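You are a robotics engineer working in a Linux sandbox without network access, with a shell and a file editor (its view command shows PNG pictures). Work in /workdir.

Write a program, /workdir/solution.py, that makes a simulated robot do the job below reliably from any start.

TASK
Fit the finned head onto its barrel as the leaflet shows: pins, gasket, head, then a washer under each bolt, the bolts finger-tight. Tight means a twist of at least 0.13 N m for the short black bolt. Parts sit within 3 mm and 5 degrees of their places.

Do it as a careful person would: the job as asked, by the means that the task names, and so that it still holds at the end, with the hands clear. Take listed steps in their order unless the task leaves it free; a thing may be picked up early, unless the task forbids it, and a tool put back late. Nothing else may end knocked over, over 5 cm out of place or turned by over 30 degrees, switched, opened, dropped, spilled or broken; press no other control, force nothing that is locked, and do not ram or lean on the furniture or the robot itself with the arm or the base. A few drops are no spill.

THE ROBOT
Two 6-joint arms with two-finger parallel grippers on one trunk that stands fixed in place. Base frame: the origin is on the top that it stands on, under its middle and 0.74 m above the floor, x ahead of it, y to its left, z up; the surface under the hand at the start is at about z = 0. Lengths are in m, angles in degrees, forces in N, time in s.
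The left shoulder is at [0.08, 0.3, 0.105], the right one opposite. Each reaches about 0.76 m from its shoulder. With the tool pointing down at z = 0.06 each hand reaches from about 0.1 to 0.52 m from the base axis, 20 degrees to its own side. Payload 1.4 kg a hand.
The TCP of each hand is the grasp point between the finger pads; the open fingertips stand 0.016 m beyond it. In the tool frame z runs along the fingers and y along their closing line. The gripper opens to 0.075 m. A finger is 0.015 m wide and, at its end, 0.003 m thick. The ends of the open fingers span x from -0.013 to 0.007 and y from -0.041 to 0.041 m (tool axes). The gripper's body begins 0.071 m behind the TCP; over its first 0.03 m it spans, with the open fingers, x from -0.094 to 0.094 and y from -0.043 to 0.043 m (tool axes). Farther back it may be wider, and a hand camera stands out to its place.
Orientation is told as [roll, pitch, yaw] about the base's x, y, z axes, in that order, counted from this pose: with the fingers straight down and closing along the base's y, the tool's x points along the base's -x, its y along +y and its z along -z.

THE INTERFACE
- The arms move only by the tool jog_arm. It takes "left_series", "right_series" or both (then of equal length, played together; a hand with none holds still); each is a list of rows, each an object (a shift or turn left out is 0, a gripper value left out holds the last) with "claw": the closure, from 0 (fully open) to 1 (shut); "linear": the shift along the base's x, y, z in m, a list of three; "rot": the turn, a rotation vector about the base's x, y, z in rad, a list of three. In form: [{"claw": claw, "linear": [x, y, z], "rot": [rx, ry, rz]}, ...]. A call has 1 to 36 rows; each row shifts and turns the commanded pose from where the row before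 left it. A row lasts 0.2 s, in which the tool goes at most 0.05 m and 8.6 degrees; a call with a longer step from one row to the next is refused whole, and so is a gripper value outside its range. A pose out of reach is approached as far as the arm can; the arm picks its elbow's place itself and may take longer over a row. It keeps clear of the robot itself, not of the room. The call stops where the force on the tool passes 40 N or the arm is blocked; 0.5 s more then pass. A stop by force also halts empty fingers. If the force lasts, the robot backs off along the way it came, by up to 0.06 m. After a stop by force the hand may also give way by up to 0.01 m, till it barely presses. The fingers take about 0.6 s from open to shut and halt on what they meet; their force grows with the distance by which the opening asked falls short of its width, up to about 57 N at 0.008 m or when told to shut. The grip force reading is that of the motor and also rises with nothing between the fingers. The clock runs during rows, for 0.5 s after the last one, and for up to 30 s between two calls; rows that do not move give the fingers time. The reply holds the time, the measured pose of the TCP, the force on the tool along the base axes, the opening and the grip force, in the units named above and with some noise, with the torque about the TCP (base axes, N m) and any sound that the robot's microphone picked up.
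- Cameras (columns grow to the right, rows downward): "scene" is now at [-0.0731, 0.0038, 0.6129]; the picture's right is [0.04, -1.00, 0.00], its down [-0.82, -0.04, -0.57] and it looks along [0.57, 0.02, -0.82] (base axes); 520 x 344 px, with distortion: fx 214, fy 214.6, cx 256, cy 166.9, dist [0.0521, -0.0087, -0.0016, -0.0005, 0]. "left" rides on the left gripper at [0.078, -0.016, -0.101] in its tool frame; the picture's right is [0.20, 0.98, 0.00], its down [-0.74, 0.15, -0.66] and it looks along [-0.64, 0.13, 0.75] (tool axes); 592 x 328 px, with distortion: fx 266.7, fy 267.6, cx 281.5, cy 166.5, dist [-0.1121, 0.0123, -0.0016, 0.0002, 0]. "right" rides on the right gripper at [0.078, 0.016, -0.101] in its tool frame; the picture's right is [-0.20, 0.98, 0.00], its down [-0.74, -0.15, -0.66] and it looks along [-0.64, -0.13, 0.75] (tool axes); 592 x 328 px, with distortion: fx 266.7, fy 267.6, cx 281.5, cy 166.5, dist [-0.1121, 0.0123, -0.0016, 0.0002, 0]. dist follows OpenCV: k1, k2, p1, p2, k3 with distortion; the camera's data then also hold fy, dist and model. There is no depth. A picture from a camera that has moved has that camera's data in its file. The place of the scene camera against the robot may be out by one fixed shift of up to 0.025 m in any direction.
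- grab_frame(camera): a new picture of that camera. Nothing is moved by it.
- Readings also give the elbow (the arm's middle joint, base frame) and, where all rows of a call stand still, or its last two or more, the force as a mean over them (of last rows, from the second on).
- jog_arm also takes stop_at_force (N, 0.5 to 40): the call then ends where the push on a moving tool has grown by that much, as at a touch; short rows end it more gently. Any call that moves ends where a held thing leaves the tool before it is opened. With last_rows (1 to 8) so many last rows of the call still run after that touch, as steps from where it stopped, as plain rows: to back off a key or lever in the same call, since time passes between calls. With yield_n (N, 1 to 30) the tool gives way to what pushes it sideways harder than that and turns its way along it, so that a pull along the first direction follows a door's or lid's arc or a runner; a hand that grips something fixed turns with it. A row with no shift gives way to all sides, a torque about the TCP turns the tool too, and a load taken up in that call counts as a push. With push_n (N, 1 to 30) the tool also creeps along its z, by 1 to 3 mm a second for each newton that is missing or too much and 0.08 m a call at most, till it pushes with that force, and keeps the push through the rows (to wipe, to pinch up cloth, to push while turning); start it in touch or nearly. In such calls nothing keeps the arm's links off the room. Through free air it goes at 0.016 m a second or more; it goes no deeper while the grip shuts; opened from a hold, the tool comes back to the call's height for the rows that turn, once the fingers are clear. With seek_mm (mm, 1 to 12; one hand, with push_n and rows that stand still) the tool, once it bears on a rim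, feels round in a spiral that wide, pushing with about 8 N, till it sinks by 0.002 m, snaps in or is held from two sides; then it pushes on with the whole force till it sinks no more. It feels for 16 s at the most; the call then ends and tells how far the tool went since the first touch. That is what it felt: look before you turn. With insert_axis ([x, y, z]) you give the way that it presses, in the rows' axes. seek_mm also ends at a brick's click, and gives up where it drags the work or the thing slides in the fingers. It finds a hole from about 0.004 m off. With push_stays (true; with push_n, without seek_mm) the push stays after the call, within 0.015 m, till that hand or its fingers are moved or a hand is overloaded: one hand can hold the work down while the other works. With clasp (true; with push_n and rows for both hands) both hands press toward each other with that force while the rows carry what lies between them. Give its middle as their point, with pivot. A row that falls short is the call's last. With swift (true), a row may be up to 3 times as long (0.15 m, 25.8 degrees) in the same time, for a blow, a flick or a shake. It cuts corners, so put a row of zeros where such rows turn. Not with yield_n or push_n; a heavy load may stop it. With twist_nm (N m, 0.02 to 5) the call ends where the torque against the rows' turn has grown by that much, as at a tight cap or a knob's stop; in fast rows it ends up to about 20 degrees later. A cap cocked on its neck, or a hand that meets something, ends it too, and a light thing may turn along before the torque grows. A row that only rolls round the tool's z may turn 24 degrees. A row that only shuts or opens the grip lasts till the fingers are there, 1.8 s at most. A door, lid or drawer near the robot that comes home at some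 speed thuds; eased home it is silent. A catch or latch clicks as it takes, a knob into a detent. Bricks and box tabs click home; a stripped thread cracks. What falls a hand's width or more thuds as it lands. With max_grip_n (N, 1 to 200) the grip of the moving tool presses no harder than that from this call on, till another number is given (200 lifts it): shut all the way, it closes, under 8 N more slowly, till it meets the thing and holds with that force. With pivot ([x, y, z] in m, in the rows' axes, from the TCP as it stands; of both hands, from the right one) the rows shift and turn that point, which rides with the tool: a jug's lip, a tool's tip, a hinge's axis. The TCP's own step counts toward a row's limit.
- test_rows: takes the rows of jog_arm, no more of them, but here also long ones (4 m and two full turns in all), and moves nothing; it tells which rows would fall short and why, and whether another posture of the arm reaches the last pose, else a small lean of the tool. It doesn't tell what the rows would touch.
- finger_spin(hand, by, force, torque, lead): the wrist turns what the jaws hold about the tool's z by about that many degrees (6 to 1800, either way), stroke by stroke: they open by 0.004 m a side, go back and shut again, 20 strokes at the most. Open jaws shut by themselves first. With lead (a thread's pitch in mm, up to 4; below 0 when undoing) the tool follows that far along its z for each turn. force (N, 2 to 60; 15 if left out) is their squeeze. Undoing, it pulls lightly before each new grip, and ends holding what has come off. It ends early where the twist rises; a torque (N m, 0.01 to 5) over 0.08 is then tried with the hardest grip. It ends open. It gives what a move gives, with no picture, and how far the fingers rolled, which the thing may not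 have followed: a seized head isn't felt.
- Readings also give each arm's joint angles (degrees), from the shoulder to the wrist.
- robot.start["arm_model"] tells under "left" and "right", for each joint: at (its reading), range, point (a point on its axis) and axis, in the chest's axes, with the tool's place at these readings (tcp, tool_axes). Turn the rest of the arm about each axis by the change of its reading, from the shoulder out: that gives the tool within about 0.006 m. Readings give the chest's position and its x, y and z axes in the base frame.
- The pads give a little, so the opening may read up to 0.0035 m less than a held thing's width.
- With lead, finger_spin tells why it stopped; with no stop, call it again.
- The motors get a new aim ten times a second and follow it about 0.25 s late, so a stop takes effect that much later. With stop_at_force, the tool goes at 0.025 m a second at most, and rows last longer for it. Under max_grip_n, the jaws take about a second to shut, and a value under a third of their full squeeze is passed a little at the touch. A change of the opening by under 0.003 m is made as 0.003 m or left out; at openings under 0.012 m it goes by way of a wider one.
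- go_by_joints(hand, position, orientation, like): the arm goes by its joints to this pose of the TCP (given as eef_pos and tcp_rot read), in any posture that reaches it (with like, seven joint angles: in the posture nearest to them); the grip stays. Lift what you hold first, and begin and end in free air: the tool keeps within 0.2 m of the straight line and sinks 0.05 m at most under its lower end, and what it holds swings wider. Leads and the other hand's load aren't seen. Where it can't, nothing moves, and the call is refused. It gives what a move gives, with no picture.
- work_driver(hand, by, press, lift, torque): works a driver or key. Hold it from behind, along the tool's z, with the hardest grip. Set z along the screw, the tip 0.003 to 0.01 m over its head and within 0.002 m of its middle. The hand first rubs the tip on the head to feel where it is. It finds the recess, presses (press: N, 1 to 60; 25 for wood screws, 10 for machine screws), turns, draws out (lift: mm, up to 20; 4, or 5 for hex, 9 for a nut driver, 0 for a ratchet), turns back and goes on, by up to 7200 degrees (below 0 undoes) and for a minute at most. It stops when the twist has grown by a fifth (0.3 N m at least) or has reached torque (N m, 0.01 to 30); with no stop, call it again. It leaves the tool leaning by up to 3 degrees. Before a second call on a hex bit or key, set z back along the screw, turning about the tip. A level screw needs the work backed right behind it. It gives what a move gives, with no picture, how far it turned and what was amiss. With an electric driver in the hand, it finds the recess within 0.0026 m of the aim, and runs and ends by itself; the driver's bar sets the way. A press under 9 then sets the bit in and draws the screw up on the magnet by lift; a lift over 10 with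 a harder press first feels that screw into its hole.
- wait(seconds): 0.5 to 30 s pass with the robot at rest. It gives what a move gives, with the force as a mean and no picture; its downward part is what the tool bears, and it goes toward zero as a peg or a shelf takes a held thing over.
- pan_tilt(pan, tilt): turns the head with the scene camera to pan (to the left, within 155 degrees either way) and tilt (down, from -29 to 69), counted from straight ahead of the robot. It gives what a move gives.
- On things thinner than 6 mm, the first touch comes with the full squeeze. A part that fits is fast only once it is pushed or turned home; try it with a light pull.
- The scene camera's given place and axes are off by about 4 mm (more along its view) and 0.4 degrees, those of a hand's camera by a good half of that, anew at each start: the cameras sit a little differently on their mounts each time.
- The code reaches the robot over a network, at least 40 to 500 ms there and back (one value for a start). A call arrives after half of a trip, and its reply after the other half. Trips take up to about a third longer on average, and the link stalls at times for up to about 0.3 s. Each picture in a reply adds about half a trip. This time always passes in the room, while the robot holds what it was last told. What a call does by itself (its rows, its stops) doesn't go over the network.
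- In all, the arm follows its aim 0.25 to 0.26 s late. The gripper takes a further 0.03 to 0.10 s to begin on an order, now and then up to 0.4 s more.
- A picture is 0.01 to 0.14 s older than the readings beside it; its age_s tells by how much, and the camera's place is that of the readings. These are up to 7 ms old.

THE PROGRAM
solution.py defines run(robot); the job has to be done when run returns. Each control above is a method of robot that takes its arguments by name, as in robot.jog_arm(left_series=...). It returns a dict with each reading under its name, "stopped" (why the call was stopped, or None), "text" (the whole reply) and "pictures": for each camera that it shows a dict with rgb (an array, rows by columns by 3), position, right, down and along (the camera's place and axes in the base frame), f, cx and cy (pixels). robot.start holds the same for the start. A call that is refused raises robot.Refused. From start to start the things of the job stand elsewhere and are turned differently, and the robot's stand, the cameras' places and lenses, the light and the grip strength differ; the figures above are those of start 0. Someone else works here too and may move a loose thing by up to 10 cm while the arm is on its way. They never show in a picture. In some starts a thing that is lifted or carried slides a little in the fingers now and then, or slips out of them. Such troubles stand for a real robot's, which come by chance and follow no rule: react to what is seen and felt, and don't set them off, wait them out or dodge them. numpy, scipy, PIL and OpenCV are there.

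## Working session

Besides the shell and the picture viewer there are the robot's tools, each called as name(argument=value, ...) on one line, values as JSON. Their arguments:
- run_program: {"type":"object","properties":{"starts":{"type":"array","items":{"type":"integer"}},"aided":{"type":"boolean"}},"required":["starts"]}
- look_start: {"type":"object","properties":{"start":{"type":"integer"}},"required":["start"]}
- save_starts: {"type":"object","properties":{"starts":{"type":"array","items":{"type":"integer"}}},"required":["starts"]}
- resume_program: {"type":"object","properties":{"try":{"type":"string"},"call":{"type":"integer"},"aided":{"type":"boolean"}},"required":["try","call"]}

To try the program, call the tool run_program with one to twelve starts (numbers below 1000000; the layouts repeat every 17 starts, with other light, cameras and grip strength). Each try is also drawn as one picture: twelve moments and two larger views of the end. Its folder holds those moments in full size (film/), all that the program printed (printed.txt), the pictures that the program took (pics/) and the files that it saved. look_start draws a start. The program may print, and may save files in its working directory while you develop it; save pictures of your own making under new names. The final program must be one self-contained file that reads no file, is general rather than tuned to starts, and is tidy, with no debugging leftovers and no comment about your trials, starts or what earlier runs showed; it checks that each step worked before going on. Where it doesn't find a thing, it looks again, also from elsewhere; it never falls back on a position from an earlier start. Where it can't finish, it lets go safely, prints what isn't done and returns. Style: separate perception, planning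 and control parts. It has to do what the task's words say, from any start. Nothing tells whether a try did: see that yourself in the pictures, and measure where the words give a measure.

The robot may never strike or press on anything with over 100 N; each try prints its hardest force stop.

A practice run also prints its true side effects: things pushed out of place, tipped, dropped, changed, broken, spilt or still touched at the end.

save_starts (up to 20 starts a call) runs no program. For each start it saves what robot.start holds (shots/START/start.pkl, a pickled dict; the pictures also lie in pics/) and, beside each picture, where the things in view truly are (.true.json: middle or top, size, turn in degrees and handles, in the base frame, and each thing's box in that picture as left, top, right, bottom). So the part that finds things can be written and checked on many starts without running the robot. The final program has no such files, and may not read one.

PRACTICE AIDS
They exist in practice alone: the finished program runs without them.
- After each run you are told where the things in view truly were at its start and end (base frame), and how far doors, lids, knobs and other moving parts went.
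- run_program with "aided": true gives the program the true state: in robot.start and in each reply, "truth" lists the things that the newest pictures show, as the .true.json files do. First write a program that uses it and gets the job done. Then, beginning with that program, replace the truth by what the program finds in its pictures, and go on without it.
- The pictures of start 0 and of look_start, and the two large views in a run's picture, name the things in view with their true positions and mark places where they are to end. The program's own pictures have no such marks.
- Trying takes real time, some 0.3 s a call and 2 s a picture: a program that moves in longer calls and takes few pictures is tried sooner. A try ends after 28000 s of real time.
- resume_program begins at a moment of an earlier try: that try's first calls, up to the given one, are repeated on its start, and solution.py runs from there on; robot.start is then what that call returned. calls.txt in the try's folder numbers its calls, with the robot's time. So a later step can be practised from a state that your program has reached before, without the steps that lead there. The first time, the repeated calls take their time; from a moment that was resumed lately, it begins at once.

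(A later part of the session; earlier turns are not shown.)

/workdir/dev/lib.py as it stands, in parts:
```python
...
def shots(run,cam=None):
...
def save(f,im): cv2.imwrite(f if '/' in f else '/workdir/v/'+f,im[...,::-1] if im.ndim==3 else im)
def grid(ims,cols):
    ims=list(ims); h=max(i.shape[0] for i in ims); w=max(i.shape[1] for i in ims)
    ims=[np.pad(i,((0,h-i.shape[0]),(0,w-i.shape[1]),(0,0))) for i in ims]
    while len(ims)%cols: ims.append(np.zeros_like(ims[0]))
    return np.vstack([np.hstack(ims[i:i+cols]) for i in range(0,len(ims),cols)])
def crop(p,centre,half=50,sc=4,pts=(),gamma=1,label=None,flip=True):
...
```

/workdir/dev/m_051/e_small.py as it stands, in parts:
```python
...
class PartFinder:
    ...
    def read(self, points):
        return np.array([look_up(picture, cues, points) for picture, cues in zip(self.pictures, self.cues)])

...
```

```bash
cd /workdir/dev; cat lib.py off.py p5.py; grep -vE "^   at \[|register|view merit" ../runs/051_start127/out.txt | sed -n '/===== 1 pin/,/===== 2/p' | cut -c1-170 | grep -E "PLAN|candidate|trying|INJECT|gripped|confirm" | head -60
```

```text
import pickle,time,sys,glob,json
for f in open('/workdir/dev/order.txt').read().split(): exec(compile(open(f'/workdir/dev/m/{f}.py').read(),f'/workdir/dev/m/{f}.py','exec'))
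np.set_printoptions(precision=2,suppress=True,linewidth=220); U6=spread(1,1)
def wrap(angle, period=360.0): return (angle + period / 2) % period - period / 2
def rundir(run): return glob.glob(f'/workdir/runs/{run}*')[0]
def log(run):
    f=open(rundir(run)+'/log.pkl','rb'); out=[]
    try:
        while True: out.append(pickle.load(f))
    except EOFError: pass
    return out[0] if isinstance(out[0],list) else out
def shots(run,cam=None):
    out=[]
    for name,k,r,x in log(run):
        if name=='grab_frame' and (cam is None or k['camera']==cam):
            c=k['camera']; p=Picture(r['pictures'][c]); p.n=x['n']; p.cam=c; p.truth=r.get('truth'); p.x=x
            if c in x:
                p.kin=Kinematics(c); p.kin.set_flaws(x[c][1]); p.q=x[c][0]; p.w=x[c][2]; p.tool=p.kin.true(p.q); p.pose=p.tool@p.kin.mount
                p.hidden=p.cover([place(p.tool,h) for h in hand_hulls(p.w)])
            out.append(p)
    return out
def save(f,im): cv2.imwrite(f if '/' in f else '/workdir/v/'+f,im[...,::-1] if im.ndim==3 else im)
def grid(ims,cols):
    ims=list(ims); h=max(i.shape[0] for i in ims); w=max(i.shape[1] for i in ims)
    ims=[np.pad(i,((0,h-i.shape[0]),(0,w-i.shape[1]),(0,0))) for i in ims]
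    while len(ims)%cols: ims.append(np.zeros_like(ims[0]))
    return np.vstack([np.hstack(ims[i:i+cols]) for i in range(0,len(ims),cols)])
def crop(p,centre,half=50,sc=4,pts=(),gamma=1,label=None,flip=True):
    c=np.rint(p.pixels(np.array(centre)) if len(centre)==3 else centre).astype(int); hx,hy=np.broadcast_to(half,2)
    im=cv2.warpAffine(p.rgb,np.array([[sc,0,(hx-c[0]+.5)*sc-.5],[0,sc,(hy-c[1]+.5)*sc-.5]],float),(int(2*hx*sc),int(2*hy*sc)),flags=cv2.INTER_CUBIC)
    if gamma!=1: im=(255*(im/255.)**gamma).astype(np.uint8)
    for P,col in zip(pts,[(0,255,0),(255,0,255),(0,255,255),(255,255,0)]*3):
        if len(P)==0: continue
        uv=p.pixels(np.array(P)[:,:3]) if np.shape(P)[1]>2 else np.array(P)
        for u,v in (uv-c+[hx+.5,hy+.5])*sc-.5:
            if abs(u)<1e4 and abs(v)<1e4: cv2.circle(im,(int(round(u)),int(round(v))),1 if sc>=4 else 0,col,-1)
    if flip and getattr(p,'cam','')!='scene': im=im[::-1,::-1].copy()
    cv2.putText(im,str(label if label is not None else getattr(p,'n','')),(3,14),0,0.5,(255,0,0),1)
    return im
def outl(p,pose,shape): return carried(pose,shape(place(inv(pose),p.pose[:3,3])))
def motion(run,n0=0,n1=10**9,side=None):
    for name,k,r,x in log(run)[1:]:
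        if n0<=x['n']<=n1 and 'time_s' in r and name!='grab_frame':
            for s in ([side] if side else [a for a in ('left','right') if a+'_series' in k or k.get('hand')==a]):
                print(x['n'],name,r['time_s'],s,np.array(r[s+'_eef_pos'])*1000,r[s+'_tcp_rot'],'F',r[s+'_wrist_force'],'w',r[s+'_gripper_width'],r[s+'_gripper_force'],r['stopped'] or '')
def ortho(p,z,x0,x1,y0,y1,res=0.0004,gamma=0.6,lines=True):
    ys,xs=np.meshgrid(np.arange(y1,y0,-res),np.arange(x1,x0,-res))
    uv=p.pixels(np.stack([xs,ys,0*xs+z],-1)).astype(np.float32)
    im=cv2.remap(p.rgb,uv[...,0],uv[...,1],cv2.INTER_CUBIC); im=(255*(im/255.)**gamma).astype(np.uint8)
    if not lines: return im
    for x in np.arange(np.ceil(x0*100)+1,x1*100):
        v=int(round((x1-x/100)/res)); im[v:v+1,::4]=(255,0,0); cv2.putText(im,str(int(x*10)),(0,v),0,0.3,(255,0,0),1)
    for y in np.arange(np.ceil(y0*100)+1,y1*100):
        u=int(round((y1-y/100)/res)); im[::4,u:u+1]=(255,0,0)
        if y%2==0: cv2.putText(im,str(int(y*10)),(u-12,10),0,0.3,(0,0,255),1)
    return im
def things(s):
    out={}
    for c in ('scene','left','right'):
        d=json.load(open(f'/workdir/shots/{s}/pics/000_{c}.true.json')); d=d if isinstance(d,list) else d['things']
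        for o in d:
            if 'yaw' in o: out[(o['name'],tuple(o['centre']))]=o
    return list(out.values())
def reg(p,pose,shape,lee=spread(3,.6)):
    f=track([p],pose,shape,lee); p.pose=pose@inv(f.pose)@p.pose; return f
def start(s):
    d=pickle.load(open(f'/workdir/shots/{s}/start.pkl','rb')); p=Picture(d['pictures']['scene']); p.cam='scene'; p.truth=things(s); p.n=s; return p
def one(truth,n): return [o for o in truth if o['name']==n and 'yaw' in o]

def alltruth(run):
    T={}
    for name,k,r,x in log(run):
        for o in r.get('truth') or []:
            if 'yaw' in o: T[o['name'],tuple(o['centre'])]=o
    return list(T.values())
NAMES={'barrel':('finned cylinder barrel',.09),'gasket':('copper head gasket',.024),'head':('finned cylinder head',.008),'gasket board':('gasket board',0),'bolt board':('bolt board',0),'leaflet':('leaflet',0)}
def truepose(T,n):
    o=one(T,NAMES[n][0])[0]; return upright(*o['centre'][:2],NAMES[n][1],o['yaw'])@shift(0,.011*(n=='gasket'),0)
SURV=['024_start20']+['025_start%d'%s for s in (21,32,33,30,29,24,27,25)]
def truebench(T):
    b=Bench(); b.things=[Thing(n,truepose(T,n)) for n in NAMES if one(T,NAMES[n][0])]; return b
def survey(run):
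    """hand pictures with final calibration; bench as believed; truth"""
    L=log(run); x=L[-1][3]; T=alltruth(run); b=Bench(); b.things=[Thing(n,P) for n,P,_ in x['things']]; out=[]
    for p in shots(run):
        if p.cam!='scene' and p.n>12:
            p.kin.set_flaws(x[p.cam][1]); p.pose=p.kin.true(p.q)@p.kin.mount; out.append(p)
    return out,b,T
VERB=[0]
def say(*a):
    if VERB[0]: print(*a)
def replay(run):
    L=log(run); R=type('R',(),{'start':L[0][2]}); w=Workplace(R); pics={'left':[],'right':[]}; A={a.side:a for a in w.arms}
    for a in w.arms: w.calibration.see_fingers(a.kin,a.picture(R.start['pictures'][a.side]),a.width)
    for p in shots(run):
        if p.cam=='scene': w.scene=p; continue
        a=A[p.cam]; p.kin=a.kin; p.pose=a.kin.true(p.q)@a.kin.mount; a.lens=p; a.reading=PARKED.copy(); a.play=np.zeros(6); a.width=p.w
        if p.n<=12:
            if p.w>.07: w.calibration.see_fingers(a.kin,p,p.w)
            continue
        if not w.bench.things: w.bench.things=[Thing(n,P) for n,P,_ in p.x['things']]
        k=len(pics[p.cam]); b=w.bench['barrel']; w.sight(p,[b])
        for t in w.bench.things:
            if not w.calibration.count(thing=t): t.pose=shift(*(b.pose-b.first_pose)[:3,3])@t.first_pose
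        if k: w.sight(p,w.bench.all(*LANDMARKS[1:]))
        pics[p.cam].append(p)
    for p in pics['left']+pics['right']: p.pose=p.kin.true(p.q)@p.kin.mount
    return w,pics,alltruth(run)
def loadsv(s):
    th,ps,T=pickle.load(open('/workdir/dev/sv_%s.pkl'%s,'rb')); b=Bench(); b.things=[Thing(*t) for t in th]; P=[]
    for d in ps: p=Picture.__new__(Picture); p.__dict__.update(d); p.smooth=cv2.GaussianBlur(p.rgb.astype(np.float32),(0,0),0.7); P.append(p)
    return b,P,T
TN={'pin':'locating pin','washer':'thick washer','bolt':'short black bolt'}
SV=[20,21,32,33,30,29,24,27,25]
def bench_at(p):
    b=Bench()
    for n,P,F in p.x['things']:
        t=Thing(n,P); t.fitted=[Thing(*f) for f in F]; b.things.append(t)
    return b
SV=[20,21,32,33,30,29,24,27,25,35,36,37,38,39,40,41,42,43,44,46,47]
# offline access to checkpoints
exec(open('/workdir/dev/lib.py').read())
_say=say
exec(open('/workdir/dev/harness.py').read())
def say(*a): print('  ',*a)
def dev_miss(p): return ''
def load(run,ck):
    j=DevUnpickler(open(rundir(run)+'/ck_%s.pkl'%ck,'rb')).load()
    j.arms[0].partner,j.arms[1].partner=j.arms[::-1]
    return j
def state(j,run,n):
    x=[l[3] for l in log(run)[1:] if l[3]['n']==n][0]
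    for a in j.arms: a.reading=x[a.side][0].copy(); a.play=np.zeros(6); a.width=x[a.side][2]
    return x
__name__='x'; exec(open('p4.py').read())
rng=np.random.default_rng(1)
for s in (6,3,14):
  j=mk(s); j.bench.things=[t for t in j.bench.things if t.name not in ('gasket','head','pin','washer')]; j.bench['barrel'].fitted=[Thing('head',SEATS['head'][0])]
  flat=[b for t in j.bench.all('gasket board','bolt board') for b in t.blocks()]; solids=j.bench.blocks()
  for name in ('bolt','washer','pin'):
    P=[GripPlanner(a,name,j.seat(name,0),j.obstacles(a,[],PARKED)) for a in j.arms]; bad=[]; n=0
    while n<40:
        c=j.bench[('barrel','bolt board','gasket board')[rng.integers(3)]].pose[:3,3]; spot=np.r_[c[:2]+rng.uniform(-.13,.13,2),0]
        low=[b for b in flat if b.corners()[:,2].max()<.01]
        pose=standing(low,spot[None])[0] if name=='washer' else lying(name,low,spot[None],rng.uniform(0,360,1))[0]
        pts=np.vstack([place(b.pose,np.vstack([ring(z,b.half[0]*.9,10) for z in np.linspace(-b.half[2],b.half[2],6)*.9])) for b in Thing(name,pose).blocks()])
        if min(b.distance(pts).min() for b in solids)<-.0003: continue
        n+=1
        if not any(p.taking(g,pose)[0]<20 for g in DETOUR_GRIPS[name] for p in P):
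            d=[(b.distance(pts).min(),t.name,i) for t in j.bench.things for i,b in enumerate(t.blocks()) if b.corners()[:,2].max()>.01]; d=min(d)
            bad.append('(%.0f,%.0f r%.0f) %s%d %.0f'%(*spot[:2]*1e3,min(norm(spot-a.kin.base) for a in j.arms)*1e3,d[1],d[2],d[0]*1e3))
    print(s,name,len(bad),'/',n,' | '.join(bad),flush=True)
[109 256s c45] PLAN pin left cost 5.1  at [400.03  46.13   7.2 ] tilt 43 -> -45
[111 277s c45]    confirm 0.36 [ 0.52  2.6  -0.33] {vs true [-0.6  2.   1.7] tilt 90}
[113 280s c46]    confirm 0.51 [-0.13 -1.9  -1.08] {vs true [0.1 0.6 0.4] tilt 90}
[121 294s c46]    gripped 0.0088
[125 301s c48] INJECT drop pin share 0.77
   [stop] 126 jog_arm INJECTED: the held thing left the tool
trying again, because the arm INJECTED: the held thing left the tool
[144 352s c54]    candidate pin 0.70 [ 225.   -168.32   63.6 ] L {vs true [ -27.3 -267.6  -26.5] tilt 0}
[144 352s c54]    candidate pin 0.64 [353.4  120.6    4.62] L {vs true [ 0.1  1.4 -0.5] tilt 90}
[144 352s c55] PLAN pin right cost 1.0  at [ 225.   -168.32   63.6 ] tilt -22 -> 44
[147 367s c55]    confirm 0.26 [-1.77 -1.07 -0.08] {vs true [ -27.8 -268.   -26.6] tilt 0}
trying again, because a pin isn't where it was
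[155 385s c58]    candidate pin 0.61 [ 246.89 -188.57   51.69]  {vs true [  -5.4 -287.8  -38.4] tilt 0}
[163 406s c60]    candidate pin 0.63 [ 331.42 -311.66   13.91] L {vs true [  79.1 -410.9  -76.2] tilt 0}
[163 406s c71] PLAN pin right cost 6.2 detour at [ 331.42 -311.66   13.91] tilt 1 -> 0
[165 422s c72]    confirm 0.46 [ 0.34 -0.34 -0.25] {vs true [  79.5 -411.4  -76.5] tilt 0}
[167 425s c72]    confirm 0.72 [ 0.3   0.05 -0.76] {vs true [  79.8 -411.4  -77.6] tilt 0}
[170 431s c72]    gripped 0.0084
[178 452s c73] PLAN pin right cost 2.5  at [ 317.91 -417.7     5.  ] tilt -38 -> 52
[180 456s c73]    confirm 0.30 [-0.23  1.77 -0.11] {vs true [  65.5 -515.2  -85.2] tilt 0}
trying again, because a pin isn't where it was
[189 476s c76]    candidate pin 0.60 [ 269.88 -249.42   20.76] L {vs true [  17.6 -348.7  -69.3] tilt 0}
[197 497s c78]    candidate pin 0.61 [ 284.41 -243.5    19.65] L {vs true [  32.1 -342.7  -70.4] tilt 0}
[221 560s c85]    candidate pin 0.62 [ 223.22 -206.44   51.69]  {vs true [ -29.1 -305.7  -38.4] tilt 0}
[238 611s c90]    candidate pin 0.66 [ 228.4  -197.5    44.47] L {vs true [ -23.9 -296.7  -45.6] tilt 0}
[238 611s c91] PLAN pin right cost 3.5  at [ 228.4  -197.5    44.47] tilt -27 -> 60
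[240 619s c92]    confirm 0.25 [-0.34 -0.7  -0.02] {vs true [ -24.2 -297.2  -45.6] tilt 0}
trying again, because a pin isn't where it was
[249 642s c95]    candidate pin 0.63 [ 225.92 -253.62   17.12] L {vs true [ -26.4 -352.9  -73. ] tilt 0}
[249 642s c98] PLAN pin right cost 6.8  at [ 225.92 -253.62   17.12] tilt 30 -> -36
[251 651s c98]    confirm 0.46 [ 0.26  0.44 -0.09] {vs true [ -26.2 -352.4  -73.1] tilt 0}
[253 654s c98]    confirm 0.52 [ 0.43  0.39 -0.51] {vs true [ -26.  -352.3  -73.7] tilt 0}
[259 665s c98]    gripped 0.0028
trying again, because the fingers didn't close on the pin as planned
[279 718s c104]    candidate pin 0.73 [ 217.61 -228.57   20.51]  {vs true [ -34.7 -327.8  -69.6] tilt 0}
[279 718s c104]    candidate pin 0.63 [ 229.43 -338.74    4.3 ] L {vs true [ -22.9 -438.   -85.8] tilt 0}
[279 718s c105] PLAN pin right cost 1.6  at [ 217.61 -228.57   20.51] tilt 25 -> 25
[281 728s c105]    confirm 0.21 [-1.19  0.93  0.11] {vs true [ -35.9 -326.9  -69.5] tilt 0}
trying again, because a pin isn't where it was
[305 798s c114]    candidate pin 0.63 [ 231.47 -339.7     7.03] L {vs true [ -20.8 -438.9  -83.1] tilt 0}
[305 798s c117] PLAN pin right cost 4.7  at [ 231.47 -339.7     7.03] tilt -31 -> 60
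[307 811s c117]    confirm 0.58 [-0.84  0.85  0.04] {vs true [ -21.9 -438.1  -83. ] tilt 0}
[309 814s c118]    confirm 0.61 [ 0.09 -0.01 -0.06] {vs true [ -21.8 -438.1  -83.1] tilt 0}
[314 823s c118]    gripped 0.0
trying again, because the fingers didn't close on the pin as planned
[326 853s c120]    candidate pin 0.61 [ 280.57 -248.13   18.52] L {vs true [  28.3 -347.4  -71.6] tilt 0}
[334 874s c123]    candidate pin 0.60 [ 279.92 -248.05   19.99] L {vs true [  27.6 -347.3  -70.1] tilt 0}
[342 893s c126]    candidate pin 0.62 [ 252.   -360.43    4.96] L {vs true [  -0.3 -459.7  -85.1] tilt 0}
[342 893s c129] PLAN pin right cost 5.6  at [ 252.   -360.43    4.96] tilt -39 -> 52
[344 902s c129]    confirm 0.53 [-0.1   0.26 -0.17] {vs true [  -0.5 -459.4  -85.3] tilt 0}
[346 905s c129]    confirm 0.52 [ 0.72 -0.11 -0.28] {vs true [  -0.2 -459.4  -85.6] tilt 0}
[351 914s c129]    gripped 0.0082
trying again, because the pin isn't on its seat
[440 1074s c144]    candidate pin 0.86 [353.74 120.09   5.42] L {vs true [0.4 0.8 0.3] tilt 90}
[440 1074s c150] PLAN pin left cost 5.9 detour at [353.74 120.09   5.42] tilt -12 -> -12
[443 1091s c150]    confirm 0.66 [ 0.09 -0.3  -0.21] {vs true [0.4 0.7 0.1] tilt 90}
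[445 1093s c151]    confirm 0.84 [ 0.05 -0.09 -0.57] {vs true [ 0.4  0.6 -0.5] tilt 90}
[452 1106s c151]    gripped 0.0088
[460 1125s c152] PLAN pin left cost 2.8  at [417.35 420.     5.  ] tilt -38 -> 52
[462 1129s c152]    confirm 0.71 [-0.45  0.04  0.05] {vs true [-0.6 -0.2 -0. ] tilt 90}
```

```bash
cd /workdir/dev; rm -f ../v/a.png; cat > t5.py <<'E'
exec(open('off.py').read())
A={p.n:p for p in shots('051_start136')}
c=np.array([.4135,.0907,.005])
ims=[crop(A[n],c,(60,45),3,[[c]],gamma=.7) for n in (133,135,137,139,141,153,164,151) if n in A]
save('a.png',grid(ims,4))
E
python3 t5.py
```

```text
(no output)
```

View /workdir/v/a.png

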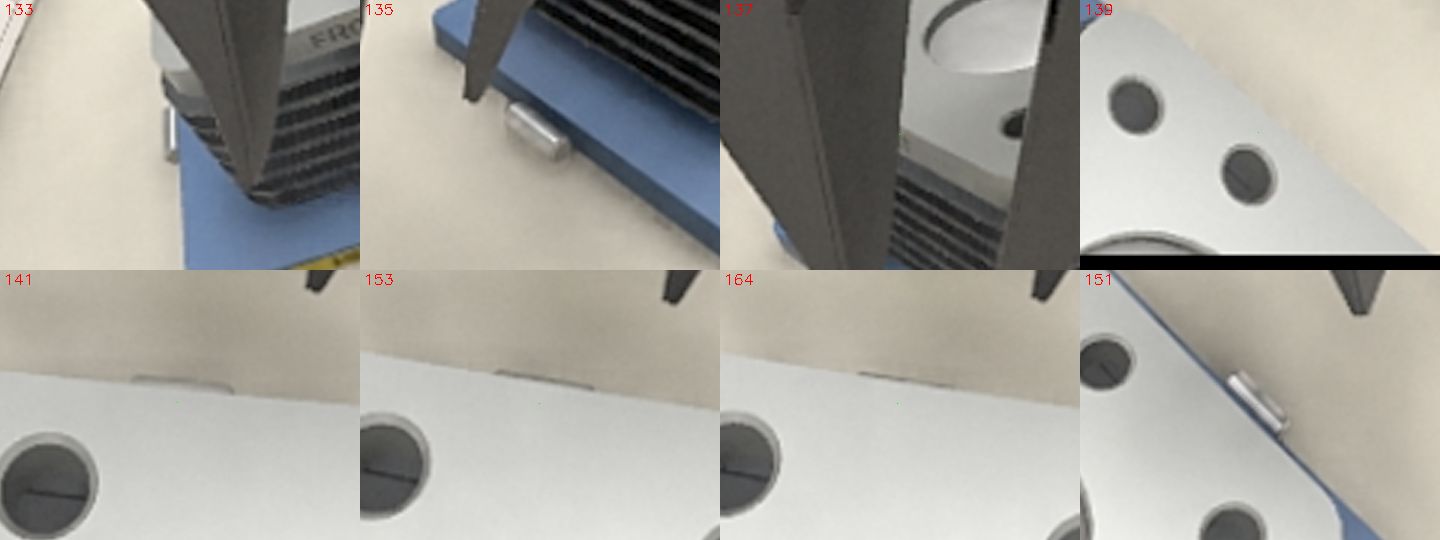

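```bash
cd /workdir/dev; for s in 132 135 134; do echo "== $s"; grep -vE "^   at \[|register|view merit" ../runs/051_start$s/out.txt | sed -n '/===== 8 bolt/,$p' | cut -c1-150 | grep -E "PLAN|candidate|trying|INJECT drop|confirm|GAVE" | tail -n 24; done
```

```text
== 132
[445 919s c140]    confirm 0.80 [-0.63 -0.59 -0.03] {vs true [-0.8 -1.6  1. ] tilt 99}
[447 922s c140]    confirm 0.84 [-0.02 -0.08 -0.31] {vs true [-0.7 -1.7  1. ] tilt 99}
[455 935s c140] INJECT drop bolt share 0.49
trying again, because the arm INJECTED: the held thing left the tool
[470 967s c144]    candidate bolt 1.01 [ 383.62 -247.19   16.84] L {vs true [-0.3 -1.1  0.5] tilt 83}
[470 967s c144]    candidate bolt 0.63 [ 446.95 -168.41   37.19]  {vs true [63.1 77.6 20.9] tilt 83}
[474 981s c158] PLAN bolt right cost 3.1 detour at [ 383.62 -247.19   16.84] tilt -8 -> -7
[476 998s c158]    confirm 0.78 [ 0.25 -0.35 -0.24] {vs true [-0.  -1.5  0.1] tilt 83}
[478 1001s c158]    confirm 0.90 [ 0.09 -0.07 -0.21] {vs true [ 0.  -1.5 -0.2] tilt 83}
trying again, because the arm stopped in row 11 (right hand): the held thing left the tool
[502 1049s c163]    candidate bolt 1.04 [ 329.02 -167.11   16.94] L {vs true [ 0.1 -1.1  0.6] tilt 83}
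[506 1064s c169] PLAN bolt right cost 1.5  at [ 329.02 -167.11   16.94] tilt -38 -> 44
[508 1073s c169]    confirm 0.92 [ 0.05 -0.42 -0.09] {vs true [ 0.1 -1.5  0.2] tilt 83}
[510 1076s c169]    confirm 1.07 [ 0.05 -0.05 -0.03] {vs true [ 0.2 -1.6  0.1] tilt 83}
trying again, because no grip reaches the bolt
[550 1153s c178]    candidate bolt 0.81 [494.05  -3.63   8.55] L {vs true [ 0.2 -0.6  0.2] tilt 83}
[550 1153s c178]    candidate bolt 0.62 [456.08 170.35   7.94] L {vs true [-37.8 173.4  -0.4] tilt 83}
trying again, because no grip reaches the bolt
[558 1177s c185]    candidate bolt 0.70 [494.02  -3.65   8.72] L {vs true [ 0.1 -0.6  0.4] tilt 83}
trying again, because no grip reaches the bolt
[574 1222s c194]    candidate bolt 0.60 [494.13  -3.62   8.62] L {vs true [ 0.2 -0.6  0.3] tilt 83}
[673 1517s c234]    candidate bolt 0.62 [495.64  -3.14   7.68] L {vs true [ 1.8 -0.1 -0.6] tilt 83}
trying again, because no grip reaches the bolt
[886 2153s c328] GAVE UP a bolt is nowhere to be found
== 135
[443 997s c175]    confirm 0.89 [ 0.13 -0.39 -0.07] {vs true [ 2.5 -0.9  0.4] tilt 83}
[445 1000s c175]    confirm 1.01 [-0.05 -0.12  0.04] {vs true [ 2.4 -1.  -0. ] tilt 83}
[473 1051s c189] PLAN bolt right cost 2.7 detour at [ 435.15 -304.42   16.58] tilt -9 -> -7
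[475 1070s c189]    confirm 0.81 [-0.24 -0.5  -0.05] {vs true [4.6 0.5 0.4] tilt 82}
[477 1072s c190]    confirm 0.93 [ 0.09 -0.1  -0.09] {vs true [4.7 0.3 0.3] tilt 82}
[488 1095s c194] PLAN bolt right cost 0.9  at [ 323.21 -165.85   16.05] tilt -38 -> 44
[491 1109s c194]    confirm 0.86 [-0.07 -0.71 -0.12] {vs true [ 3.6  0.5 -0.2] tilt 83}
[493 1111s c195]    confirm 0.98 [ 0.   -0.04  0.11] {vs true [ 3.6  0.5 -0.1] tilt 83}
[518 1154s c207] PLAN bolt right cost 5.4 detour at [466.01 -31.5    8.58] tilt -4 -> -4
[520 1170s c208]    confirm 0.85 [0.01 0.21 0.08] {vs true [1.6 2.  1. ] tilt 83}
[522 1173s c208]    confirm 0.93 [ 0.02 -0.15 -0.21] {vs true [1.7 1.8 0.6] tilt 83}
[536 1204s c211] PLAN bolt right cost 0.9  at [ 324.38 -165.96   16.05] tilt -38 -> 44
[538 1211s c211]    confirm 0.92 [-0.05 -0.83 -0.08] {vs true [ 3.1 -0.4 -0.2] tilt 83}
[540 1213s c212]    confirm 1.03 [-0.01 -0.08  0.16] {vs true [ 3.1 -0.4 -0.2] tilt 83}
trying again, because no grip reaches the bolt
[575 1292s c223]    candidate bolt 0.86 [431.84 140.21   8.1 ] L {vs true [0.5 1.5 0.1] tilt 83}
trying again, because no grip reaches the bolt
[584 1325s c232]    candidate bolt 0.86 [432.06 140.49   8.64] L {vs true [0.7 1.8 0.6] tilt 83}
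trying again, because no grip reaches the bolt
[592 1351s c240]    candidate bolt 0.70 [432.01 140.1    7.68] L {vs true [ 0.7  1.4 -0.3] tilt 83}
trying again, because no grip reaches the bolt
[608 1403s c254]    candidate bolt 0.63 [431.96 140.52   8.34] L {vs true [0.6 1.8 0.3] tilt 83}
trying again, because no grip reaches the bolt
[803 1935s c346] GAVE UP a bolt is nowhere to be found
== 134
[344 737s c130]    confirm 0.83 [ 0.5  -0.36 -0.13] {vs true [ 0.2 -1.1  0.1] tilt 83}
[346 740s c130]    confirm 0.95 [-0.08 -0.39 -0.08] {vs true [ 0.2 -1.5 -0.2] tilt 83}
[353 751s c130] INJECT drop bolt share 0.72
trying again, because the arm INJECTED: the held thing left the tool
[368 789s c134]    candidate bolt 0.61 [ 381.95 -169.45   15.16] L {vs true [-3.2 -1.5 -0.8] tilt 82}
[384 835s c141]    candidate bolt 0.60 [265.31   5.6  130.2 ] L {vs true [-120.   173.1  114.2] tilt 82}
[409 911s c153]    candidate bolt 1.08 [ 385.84 -168.02   15.74] L {vs true [ 0.7 -0.1 -0.2] tilt 82}
[409 911s c153]    candidate bolt 1.00 [ 183.15 -247.78    8.55] L {vs true [ 0.  -0.9  0.6] tilt 83}
[409 911s c153]    candidate bolt 0.98 [ 335.97 -291.63   16.38] L {vs true [ 0.9 -0.7  0.4] tilt 83}
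[427 961s c159]    candidate bolt 0.96 [ 385.56 -168.18   16.08] L {vs true [ 0.4 -0.3  0.1] tilt 82}
[427 961s c159]    candidate bolt 0.93 [ 336.08 -291.73   16.92] L {vs true [ 1.  -0.8  0.9] tilt 83}
[445 1015s c167]    candidate bolt 1.00 [ 335.69 -292.05   16.37] L {vs true [ 0.6 -1.1  0.4] tilt 83}
[445 1015s c167]    candidate bolt 0.86 [ 182.7  -247.65    8.31] L {vs true [-0.4 -0.7  0.3] tilt 83}
[463 1066s c175]    candidate bolt 0.95 [ 335.73 -291.62   16.38] L {vs true [ 0.6 -0.7  0.4] tilt 83}
[480 1112s c183]    candidate bolt 0.81 [ 386.51 -168.     15.58] L {vs true [ 1.4 -0.1 -0.4] tilt 82}
[513 1214s c199]    candidate bolt 1.05 [ 182.83 -247.67    8.58] L {vs true [-0.3 -0.8  0.6] tilt 83}
[513 1214s c199]    candidate bolt 0.96 [ 335.97 -291.63   16.3 ] L {vs true [ 0.9 -0.7  0.3] tilt 83}
[513 1214s c199]    candidate bolt 0.88 [ 385.86 -167.87   15.84] L {vs true [ 0.7  0.  -0.1] tilt 82}
[531 1265s c205]    candidate bolt 1.03 [ 385.82 -167.7    16.22] L {vs true [0.7 0.2 0.3] tilt 82}
[531 1265s c205]    candidate bolt 0.95 [ 335.94 -291.79   16.13] L {vs true [ 0.8 -0.9  0.2] tilt 83}
[549 1325s c213]    candidate bolt 0.97 [ 335.95 -291.92   16.47] L {vs true [ 0.8 -1.   0.5] tilt 83}
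[549 1325s c213]    candidate bolt 0.94 [ 182.65 -247.99    8.58] L {vs true [-0.5 -1.1  0.6] tilt 83}
[567 1373s c219]    candidate bolt 0.92 [ 335.78 -291.98   16.5 ] L {vs true [ 0.7 -1.1  0.5] tilt 83}
[567 1373s c219] GAVE UP a bolt is nowhere to be found
```

```bash
cd /workdir/dev; cat m/c_kin.py | sed -n 1,140p; cat p4.py | head -40
```

```text
# ---------------------------------------------------------------- kinematics

FINGERS_DOWN = turn(1, 180)
LOWER = np.array([-148, -88, 2, -88, 2, -118.0])
UPPER = np.array([173, 118, 175, 88, 178, 118.0])
UPPER_ARM, FOREARM, WRIST = (0, 0, 0.264), (-0.06, 0, 0.245), (0, 0, -0.0743)
HAND = (-0.044, 0, -0.1658)

# How the true arm differs from its readings: link, axis of the twist, mean, deviation.
# Link 6 is the mount of the hand's camera.
FLAWS = [(0, 0, 8, 14), (0, 1, 0, 5), (0, 2, -1.5, 3), (0, 3, 0, 0.2), (0, 4, -1.05, 0.4),
         (0, 5, 0, 1.0), (1, 4, 0.2, 0.5), (1, 5, -0.1, 0.4), (2, 2, 0, 0.5), (2, 3, 0.1, 0.2),
         (2, 4, 0.9, 1.2), (3, 4, 0, 1.8), (4, 3, 0, 1.5), (4, 4, 1.2, 2.0), (5, 4, 0, 0.15),
         (5, 5, 0, 2.3), (6, 0, 0, 1.8), (6, 1, 0, 1.5), (6, 2, 0, 3), (6, 3, 0, 0.15),
         (6, 4, 0, 0.15), (6, 5, 0, 0.15)]
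FLAW_LINK, FLAW_AXIS = np.array(FLAWS)[:, :2].astype(int).T
FLAW_MEAN, FLAW_SPREAD = np.array(FLAWS)[:, 2:].T * np.where(FLAW_AXIS < 3, MM, DEG)
BACKLASH = np.array([0.13, 0, 0, 0.03, 0.03, 0.05])


def tool_pose(point, heading, tilt):
    """Hand at a point, its fingers tilted from straight down towards a heading."""
    return upright(*point, heading) @ turn(1, -tilt) @ FINGERS_DOWN


class Kinematics:
    """One arm: where its joint readings say that the hand is, and where it truly is."""

    def __init__(self, side):
        self.sign = s = 1 if side == "left" else -1
        self.base = np.array([0.06, 0.3 * s, 0.0])
        axes = [[0.203 * s, -0.7384, -0.6431], [0.9792, 0.153 * s, 0.1333 * s], [0, -0.6568, 0.7541]]
        self.nominal_mount = frame(Rotation.from_matrix(axes).as_matrix(), (0.0781, -0.0162 * s, -0.1002))
        self.set_flaws(FLAW_MEAN)

    def set_flaws(self, flaws):
        self.flaws = flaws.copy()
        twists = np.zeros((7, 6))
        twists[FLAW_LINK, FLAW_AXIS] = flaws
        self.bends = [twist(v) for v in twists]
        self.mount = self.nominal_mount @ self.bends[6]

    def links(self, q, bends=(np.eye(4),) * 6):
        """Frames at the six joints, and last the hand's."""
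        s = self.sign
        steps = (turn(2, -s * q[0]) @ shift(0.02, 0, 0.105), turn(1, q[1]) @ shift(*UPPER_ARM),
                 turn(1, q[2]) @ shift(*FOREARM), turn(1, q[3] - 180) @ shift(*WRIST),
                 turn(0, s * (q[4] - 90)), turn(2, s * q[5]) @ shift(*HAND) @ FINGERS_DOWN)
        pose, frames = shift(*self.base), []
        for bend, step in zip(bends, steps):
            frames.append(pose @ bend)
            pose = frames[-1] @ step
        return frames + [pose]

    def nominal(self, q):
        return self.links(q)[-1]

    def axes(self, frames):
        s = self.sign
        return np.array([f[:3, k] * w for f, k, w in zip(frames, (2, 1, 1, 1, 0, 2), (-s, 1, 1, 1, s, s))])

    def slopes(self, q, at=(0, 0, 0)):
        """Shift of a point on the hand, and the hand's turn, for one degree at each joint."""
        frames = self.links(q)
        axes, origins = self.axes(frames), np.array([f[:3, 3] for f in frames[:6]])
        return np.c_[np.cross(axes, place(frames[-1], at) - origins), axes].T * DEG

    def levers(self, frames, point):
        """Lever of a weight at this point about each joint."""
        axes, reach = self.axes(frames), point - np.array([f[:3, 3] for f in frames[:6]])
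        return reach[:, 0] * axes[:, 1] - reach[:, 1] * axes[:, 0]

    def torques(self, q):
        """What the arm's own weight asks of each joint, in N m."""
        frames = self.links(q)
        joints = [f[:3, 3] for f in frames]
        weights = (((joints[1] + joints[2]) / 2, 11.8, 1), ((joints[2] + joints[3]) / 2, 9.8, 2),
                   (joints[4], 4.4, 3), (place(frames[-1], (-0.03, 0, -0.11)), 9.3, 5))
        return sum(weight * self.levers(frames, point) * (np.arange(6) <= last) for point, weight, last in weights)

    def sag(self, q):
        """How far the hand's weight turns each joint beyond its reading."""
        frames = self.links(q)
        lever = self.levers(frames, place(frames[-1], (-0.04, 0, -0.12)))
        return (np.array([0, 0.65, 0, 0.6, 0, 0]) * lever + np.array([0, 0, 0, 0.18, 0.2, 0]) * np.tanh(lever / 0.01)
                - np.array([0, 0, 0, 0, 0.13, 0]) * np.sin(2 * q * DEG))

    def true_links(self, q):
        return self.links(q + self.sag(q), self.bends)

    def true(self, q):
        return self.true_links(q)[-1]

    def solve_nominal(self, pose):
        s = self.sign
        rot = (pose @ FINGERS_DOWN)[:3, :3]
        wrist = pose[:3, 3] - rot @ HAND - self.base - 0.105 * Z
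        azimuth = np.arctan2(wrist[1], wrist[0]) / DEG
        local = turn(2, -azimuth)[:3, :3] @ rot
        roll = -np.arcsin(np.clip(local[1, 2], -1, 1)) / DEG
        pitch = np.arctan2(local[0, 2], local[2, 2])
        spin = np.arctan2(local[1, 0], local[1, 1]) / DEG
        r = np.hypot(wrist[0], wrist[1]) - 0.02 - WRIST[2] * np.sin(pitch)
        z = wrist[2] - WRIST[2] * np.cos(pitch)
        a, b = norm(UPPER_ARM), norm(FOREARM)
        cosine = (r * r + z * z - a * a - b * b) / (2 * a * b)
        if abs(cosine) > 0.97:
            return None
        bend = np.arccos(cosine)
        q2 = (np.arctan2(r, z) - np.arctan2(b * np.sin(bend), a + b * cosine)) / DEG
        q3 = (bend + np.arctan2(-FOREARM[0], FOREARM[2])) / DEG
        return np.array([-s * azimuth, q2, q3, pitch / DEG + 180 - q2 - q3, 90 + s * roll, s * spin])

    def solve(self, pose, margin=2.5, rounds=3):
        """Joint readings at which the hand truly has this pose, or None."""
        q = self.solve_nominal(pose)
        for _ in range(rounds):
            if q is None or (q < LOWER - 15).any() or (q > UPPER + 15).any():
                return None
            q = self.solve_nominal(self.nominal(q) @ inv(self.true(q)) @ pose)
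        if q is None or (q < LOWER + margin).any() or (q > UPPER - margin).any():
            return None
        return q
# dry run of the whole job's planning on believed layouts
exec(open('off.py').read())
from multiprocessing import Pool
def say(*a): pass
RUNS={0:'045_start51',1:'045_start52',2:'041_start36',3:'045_start37',4:'045_start55',5:'041_start39',6:'045_start57',7:'045_start58',8:'041_start42',9:'045_start60',10:'045_start61',11:'045_start45',12:'041_start46',13:'041_start47',14:'045_start48',15:'045_start49',16:'045_start50'}
def mk(s):
    old=load(RUNS[s],'s0'); R=type('R',(),{'start':pickle.load(open(f'/workdir/shots/{s}/start.pkl','rb'))}); j=Job(R); j.bench.things=old.bench.things; j.moves=[]
    for a,o in zip(j.arms,old.arms):
        a.kin.set_flaws(o.kin.flaws); a.lens=a.picture(R.start['pictures'][a.side]); a.reading=PARKED.copy(); a.width=.03
        def travel(way,a=a,**k): a.reading=way[-1].copy(); j.moves.append(len(way))
        a.travel=travel
    if s==4: j.bench.things.append(Thing('pin',lying('pin',j.bench['gasket board'].blocks(),np.array([[.385,.194,0]]),np.array([14.]))[0]))
    def ap(a,*x):
        p=copy.copy(a.lens); p.pose=a.kin.true(a.q)@a.kin.mount; return p,True
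    j.aligned_picture=ap
    return j
def dry(j,n,k,watch=True):
    o=''
    for _ in range(4):
        part,plan=j.plan(n,SEATS[n][k],[]); arm=plan.arm; g=plan.grip
        o+='%s%.1f%s'%(arm.side[0],plan.cost,'' if plan.rest is None else ('L' if g.width>.05 else 'e' if g in GRIPS[n] else 's')+'>')
        arm.width=max(g.opening,.045); j.go(arm,arm.kin.solve(shift(0,0,HOVER)@plan.start@g.pose,.5)); j.bench.things.remove(part); arm.part=part; part.pose=plan.held; arm.width=g.width
        if plan.rest is None:
            e=FITTING[n][0]; j.watching_from=None
            if n!='washer' and watch:
                j.post_watcher(arm,shift(0,0,e+.004)@plan.goal@g.pose); o+='' if j.watching_from is not None else '(blind)'
            j.go(arm,arm.kin.solve(shift(0,0,e+.022)@plan.goal@g.pose,0)); arm.part=None; j.bench['barrel'].fitted.append(Thing(n,SEATS[n][k]))
            q=arm.kin.solve(shift(0,0,FITTING[n][1]+.04)@plan.goal@g.pose,0); arm.reading=arm.reading if q is None else q
            return o
        j.go(arm,arm.kin.solve(shift(0,0,HOVER)@plan.goal@g.pose,0)); arm.part=None; part.pose=plan.rest; j.bench.things.append(part)
    return o+'LOOP'
def job(s):
    j=mk(s); out=[]; t=time.process_time(); worst=0
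    for n,k in STEPS:
        t1=time.process_time()
        try:
            if n=='spin':
                b=j.bench['barrel']; bolt=j.fitted('bolt',k); tight=shift(0,0,-LOOSE_BOLT_RISE)@SEATS['bolt'][k]; top=place(b.pose@tight,BOLT_LENGTH*Z)
                arm,lean,first,last=j.plan_strokes(bolt,top); j.park(arm.partner); j.go(arm,arm.kin.solve(spin_pose(top+.0365*Z,first,lean),0)); bolt.pose=tight; o='%s%d'%(arm.side[0],lean)
            else: o=dry(j,n,k)
```

```bash
cd /workdir/dev; cat m/g_arm.py; sed -n '/def tool_pose/,/^def [a-z]*(.*):$/p' m/a_geom.py | head -20; grep -n "def within_reach" -A6 m/*.py; sed -n '200,260p' m/b_parts.py
```

```text
# ---------------------------------------------------------------- control: one arm

OPEN_WIDTH = 0.075
# By how many degrees a joint trails its aim: at no load, and for each N m of load.
FRICTION, FRICTION_PER_LOAD = np.array([0.33, 0.34, 0.3, 0.55, 0.53, 0.58]), np.array([0, 0.11, 0.1, 0.28, 0.5, 0])
DROOP = np.array([0, 0.15, 0.2, 0.07, 0, 0])
GIVE = np.array([0.72, 0.7, 0.76, 3.5, 6.0, 4.0])     # degrees for each N m
WEIGHTS = {"pin": 0.15, "gasket": 1.0, "head": 5.5, "washer": 0.1, "bolt": 0.35}
KICK_GAIN, LARGEST_NUDGE, LARGEST_EXTRA_KICK = np.array([0.6, 0.6, 0.63, 0.7, 0.62, 0.45]), 3.5, 1.6


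class Arm:
    """Moves one arm, whose soft joints stick and lag, and takes its camera's pictures."""

    def __init__(self, robot, side):
        self.robot, self.side = robot, side
        self.kin = Kinematics(side)
        self.reading, self.play = None, np.zeros(6)
        self.read(robot.start)
        self.aim, self.aim_known = self.reading.copy(), False
        self.extra_kick, self.kicked = np.zeros((2, 6)), np.zeros((2, 6), bool)
        self.fix, self.lens = np.eye(4), None
        self.part, self.partner, self.is_shut = None, None, False

    def note(self, reply):
        """Takes in a reply for both arms, since one that rests may creep."""
        for arm in (self, self.partner):
            arm.read(reply)
        return reply

    def read(self, reply):
        """Takes this arm's readings; the rounded joint angles are sharpened by the hand's pose."""
        def value(name):
            return np.array(reply[f"{self.side}_{name}"], float)

        q = np.delete(value("joint angles"), 2)
        read = frame(Rotation.from_euler("xyz", value("tcp_rot"), degrees=True).as_matrix(), value("eef_pos"))
        weight = 1 / spread(0.05, 0.04)
        rows = np.vstack([self.kin.slopes(q) * weight[:, None], np.eye(6) / 0.04])
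        misses = gap(self.kin.nominal(q), read @ FINGERS_DOWN) * weight
        q = q + np.linalg.lstsq(rows, np.r_[misses, np.zeros(6)], rcond=None)[0]
        if self.reading is not None:
            self.play = np.clip(self.play - (q - self.reading), -BACKLASH, BACKLASH)
        self.reading, self.width, self.torque = q, float(value("gripper_width")), value("wrist_torque")
        self.force = value("wrist_force")  # DEV

    @property
    def q(self):
        return self.reading + self.play

    @property
    def pose(self):
        """The hand's pose, with what the last picture has shown to be amiss in this posture."""
        return self.fix @ self.kin.true(self.q)

    def solve(self, pose, margin=0.5):
        q = self.kin.solve(inv(self.fix) @ pose, margin)
        if q is None:
            raise Trouble("a pose is out of the arm's reach")
        return q

    def hulls(self):
        return [place(self.pose, hull) for hull in hand_hulls(self.width)]

    def picture(self, data=None):
        picture = Picture(data or self.robot.grab_frame(camera=self.side)["pictures"][self.side])
        picture.pose, picture.kin, picture.q = self.pose @ self.kin.mount, self.kin, self.q
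        picture.hidden = picture.cover(self.hulls())
        self.lens = picture
        return picture

    # -- the joints' aim

    def load(self, q):
        """The torques from the weight of the part in hand, whose pose counts from the hand's."""
        if self.part is None:
            return np.zeros(6)
        frames = self.kin.links(q)
        return WEIGHTS[self.part.name] * self.kin.levers(frames, place(frames[-1] @ self.part.pose, 0.018 * Z))

    def band(self, q):
        """How far each joint's aim must lead it before it moves."""
        return FRICTION + FRICTION_PER_LOAD * np.abs(self.kin.torques(q) + self.load(q))

    def holding(self, q):
        """The aim at which the joints rest at q with nothing to spare on either side."""
        return q - DROOP - GIVE * self.load(q) + (self.extra_kick[0] - self.extra_kick[1]) / 2

    def dragging(self, q, step):
        return self.holding(q) + self.band(q) * np.clip(step / 0.3, -1, 1)

    def lose_aims(self):
        """Notes that a stop has set the aims of both arms to where they stood."""
        for arm in (self, self.partner):
            arm.aim, arm.aim_known = arm.holding(arm.reading), False

    def forget_kicks(self):
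        self.extra_kick[:], self.kicked[:] = 0, False

    def regain_aim(self):
        """Sets the aim afresh after a call that has changed it in a way of its own."""
        if not self.aim_known:
            self.forget_kicks()
            self.aim = np.clip(self.holding(self.reading), LOWER + 1, UPPER - 1)
            pose = self.kin.nominal(self.aim)
            angles = Rotation.from_matrix((pose @ FINGERS_DOWN)[:3, :3]).as_euler("xyz", degrees=True)
            self.note(self.robot.go_by_joints(hand=self.side, position=list(pose[:3, 3]), orientation=list(angles),
                                              like=list(np.insert(self.aim, 2, 0))))
            self.aim_known = True

    def rows_to(self, start, goal, speed):
        """Rows that carry the joints' aim evenly from start to goal."""
        count = 1
        while True:
            poses = [self.kin.nominal(start + (goal - start) * i / count) for i in range(count + 1)]
            steps = np.array([gap(a, b) for a, b in zip(poses, poses[1:])])
            excess = max(norm(steps[:, :3], axis=1).max() / 0.045, norm(steps[:, 3:], axis=1).max() / 0.14) / speed
            if excess <= 1:
                return [{"linear": list(s[:3]), "rot": list(s[3:])} for s in steps]
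            count = max(count + 1, int(count * excess))

    def run(self, way, speed=1.0, width=None, **options):
        """Leads the joints' aim through waypoints; tells why the arm stopped short, if it did."""
        way = [np.clip(q, LOWER + 0.3, UPPER - 0.3) for q in way]
        speeds = np.broadcast_to(speed, len(way))
        rows = [row for a, b, v in zip([self.aim] + way, way, speeds) for row in self.rows_to(a, b, v)]
        if width is not None:
            self.is_shut = width == 0
            rows[0]["claw"] = float(np.clip(1 - width / OPEN_WIDTH, 0, 1))
        self.aim = way[-1]
        for first in range(0, len(rows), 36):
            reply = self.note(self.robot.jog_arm(**{f"{self.side}_series": rows[first:first + 36]}, **options))
            if reply["stopped"] or "short by" in reply["text"]:
                self.lose_aims()
                return (reply["stopped"] or "fell short of its aim").split(";")[0]
        return None

    def run_through(self, way, speed=1.0, width=None, **options):
        reason = self.run(way, speed, width, **options)
        if reason:
            raise Trouble(f"the arm {reason}")

    # -- moves

    def travel(self, way, speed=0.8, width=None):
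        """Goes through free air by joint waypoints."""
        self.regain_aim()
        self.extra_kick *= 0.5
        self.fix, self.kicked[:] = np.eye(4), False
        goal = way[-1]
        step = goal - ([self.reading] + way)[-2]
        slowing = goal - step * min(1, 3 / max(np.abs(step).max(), 1e-6))
        aims = [self.holding(q) for corner in way[:-1] for q in (corner, corner)]
        aims += [self.dragging(slowing, step)] + [self.dragging(goal, step)] * 4 + [self.holding(goal)]
        self.run_through(aims, [speed] * (len(aims) - 5) + [0.2, 1, 1, 1, 1], width)

    def slide(self, goal, speed=0.2, **options):
        """Moves the hand straight to a pose."""
        self.regain_aim()
        start = self.pose
        step = gap(start, goal)
        way = [self.solve(shift(*step[:3] * share) @ turned_about(start, start[:3, 3], step[3:] * share))
               for share in (0.25, 0.5, 0.75, 1)]
        steps = np.diff([self.q] + way, axis=0) * len(way)
        aims = [self.dragging(q, step) for q, step in zip(way, steps)]
        aims = [self.dragging(self.reading, steps[0])] + aims + [aims[-1]] * 2 + [self.holding(way[-1])]
        self.run_through(aims, [1] + [speed] * len(way) + [1] * 3, **options)

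    def rise(self, height):
        """Moves the hand straight up or down; at the edge of its reach, by the shoulder alone."""
        goal = shift(0, 0, height) @ self.pose
        if self.kin.solve(inv(self.fix) @ goal, 1) is None:
            self.lower(-height, 0.2)
        else:
            self.slide(goal)

    def nudge(self, step):
        """Kicks the joints on by small angles, and learns how hard each has to be kicked."""
        start, sign, side = self.reading, np.sign(step), (step < 0).astype(int)
        beyond = np.minimum(np.abs(step) / KICK_GAIN, np.abs(step) + 0.4) + self.extra_kick.mean(0)
        rest = self.holding(start + step)
        kick = self.holding(start) + sign * (1.1 * self.band(start) + beyond)
        rest[0] += sign[0] * 0.8 * FRICTION[0]
        self.run_through([kick, kick, rest, rest])
        short = (step - (self.reading - start)) * sign
        stuck = (short > 0.75 * np.abs(step)) & (step != 0)
        lesson = np.clip(short, -0.8, 0.8) + 0.08 * stuck
        self.extra_kick[side, range(6)] += lesson
        self.extra_kick[1 - side, range(6)] -= 0.5 * lesson * (np.abs(lesson) > 0.35) * ~self.kicked[1 - side, range(6)]
        self.kicked[side, range(6)] |= step != 0

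    def settle(self, goal, at=PINCH, slack=0.5, height_slack=1.5, twist_slack=2.0, rounds=10):
        """Brings a point on the hand within so many millimetres of where a pose would have it.

        Tells whether the hand seems free: a joint that withstands harder kicks than its friction would is held by a touch.
        """
        for _ in range(rounds):
            miss = np.r_[place(goal, at) - place(self.pose, at), gap(self.pose, goal)[3:]] / spread(1, 1)
            if norm(miss[:2]) < slack and abs(miss[2]) < height_slack and abs(miss[5]) < twist_slack:
                break
            slopes = self.kin.slopes(self.q, at) / spread(1, 1)[:, None]
            step = self.cheapest_step(slopes, miss, np.array([slack, slack, height_slack, 1.2, 1.2, twist_slack]))
            if np.abs(step).max() > LARGEST_NUDGE:
                say('   big step', step, miss)  # DEV
                self.slide(goal)
            else:
                self.nudge(step)
            if self.extra_kick.max() > LARGEST_EXTRA_KICK + np.abs(GIVE * self.load(self.q)).max() / 2:
                say('   hindered', self.extra_kick.ravel(), 'F', self.force)  # DEV
                self.forget_kicks()
                return False
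        return True

    @staticmethod
    def cheapest_step(slopes, miss, slack):
        """The joint step that best cancels a miss, counting how unsurely each joint obeys."""
        scatter = np.array([0.13, 0.16, 0.25, 0.14, 0.09, 0.1])
        slopes, miss = slopes / slack[:, None], miss / slack
        best = np.inf, None
        for used in map(np.array, itertools.product((False, True), repeat=6)):
            if used.any():
                step = np.zeros(6)
                step[used] = np.linalg.lstsq(slopes[:, used], miss, rcond=None)[0]
                unsure = scatter * used * np.clip(0.4 + 2 * np.abs(step), 0, 1.2)
                cost = norm(slopes @ step - miss) ** 2 + norm(slopes * unsure) ** 2
                best = min(best, (cost, step), key=lambda b: b[0])
        return best[1]

    def lower(self, depth, speed=0.06):
        """Lowers the hand by its shoulder alone, so that it keeps its course; it gives way softly."""
        self.regain_aim()
        step = np.array([0, -depth / self.kin.slopes(self.q, PINCH)[2, 1], 0, 0, 0, 0])
        aim = self.dragging(self.reading + step, step)
        self.run([self.dragging(self.reading, step), aim, aim, aim], [1, speed, 1, 1])

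    def feel_for_hole(self):
        """Presses lightly down and feels round till the part in hand sinks."""
        self.note(self.robot.jog_arm(**{f"{self.side}_series": [{}] * 4}, push_n=4, seek_mm=3, insert_axis=[0, 0, -1]))
        self.lose_aims()

    def rest(self):
        """Stops pressing on whatever the hand touches."""
        self.regain_aim()
        self.run([self.holding(self.reading)] * 2)

    def grip(self, width, force=200):
        self.run([self.aim] * 4, width=width, max_grip_n=force)
        return self.width

    def sweep(self, way, width, force=200):
        """Opens or shuts the fingers, and then leads the joints briskly along a curved way."""
        self.regain_aim()
        steps = np.gradient(np.array(way), axis=0)
        aims = [self.dragging(q, step) for q, step in zip(way, steps)]
        self.run_through([self.aim] + aims + [aims[-1], self.holding(way[-1])], 2.2, width, max_grip_n=force, swift=True)
m/e_find.py:21:def within_reach(points):
m/e_find.py-22-    return (points[..., 0] > 0.1) & (points[..., 0] < 0.62) & (np.abs(points[..., 1]) < 0.62)
m/e_find.py-23-
m/e_find.py-24-
m/e_find.py-25-def patches(picture, colour, z, least):
m/e_find.py-26-    """Where patches of a colour would be if they lay at a height, the largest first."""
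m/e_find.py-27-    mask = cv2.erode((painted(picture.smooth, colour) & ~picture.hidden).astype(np.uint8), np.ones((3, 3)))
        return self.all(name) + [Thing(name, barrel.pose @ part.pose) for part in barrel.fitted if part.name == name]

    @contextlib.contextmanager
    def supposing(self, thing):
        """For a while, counts on a thing that may be there."""
        self.things.append(thing)
        try:
            yield
        finally:
            self.things.remove(thing)

    def is_over_stack(self, point):
        return np.all(np.abs(place(inv(self["barrel"].pose), point)[:2]) < (0.065, 0.06))

    def blocks(self, but=()):
        return [block for thing in self.things if thing not in but for block in thing.blocks()]

    def shape(self, thing):
        """A thing's shape without the edges that other things hide."""
        pose, others = thing.pose, self.blocks([thing])
        others = [block for block in others if block.distance(pose[:3, 3]) < 0.25]

        def outline(eye):
            edges = thing.outline(eye)
            shown = in_sight(place(pose, eye), place(pose, edges[:, :3]), others)
            return edges[shown] if shown.sum() > 8 else edges
        return outline

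    def register(self, picture, things, leeway):
        """The correction of a picture's pose by which it shows things where they are known to be, or None."""
        eye = picture.pose[:3, 3]
        edges = np.vstack([carried(t.pose, self.shape(t)(place(inv(t.pose), eye))) for t in things])
        edges = edges[picture.shows(picture.pixels(edges[:, :3])) & (norm(edges[:, :3] - eye, axis=1) < eye[2] + 0.3)]
        if len(edges) < 30:
            return None
        middle = shift(*edges[:, :3].mean(0))
        edges = carried(inv(middle), edges)
        fit = track([picture], middle, lambda eye: edges, leeway, (5, 4, 3, 2, 2))
        if fit.score < 0.75:
            slid = search(picture, [middle], lambda eye: edges, 16)[0]
            slid = middle @ shift(*place(inv(middle), slid[:3, 3]))
            fit = max(fit, track([picture], slid, lambda eye: edges, 2 * leeway, (5, 4, 3, 2, 2), middle),
                      key=lambda f: f.score)
        (fit.score < 0.66 or norm((middle - fit.pose)[:3, 3]) > 0.003) and say('   register', len(things), len(edges), 'score %.2f' % fit.score, untwist(inv(middle) @ fit.pose) / U6)  # DEV
        return middle @ inv(fit.pose) if fit.score > 0.55 else None
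```

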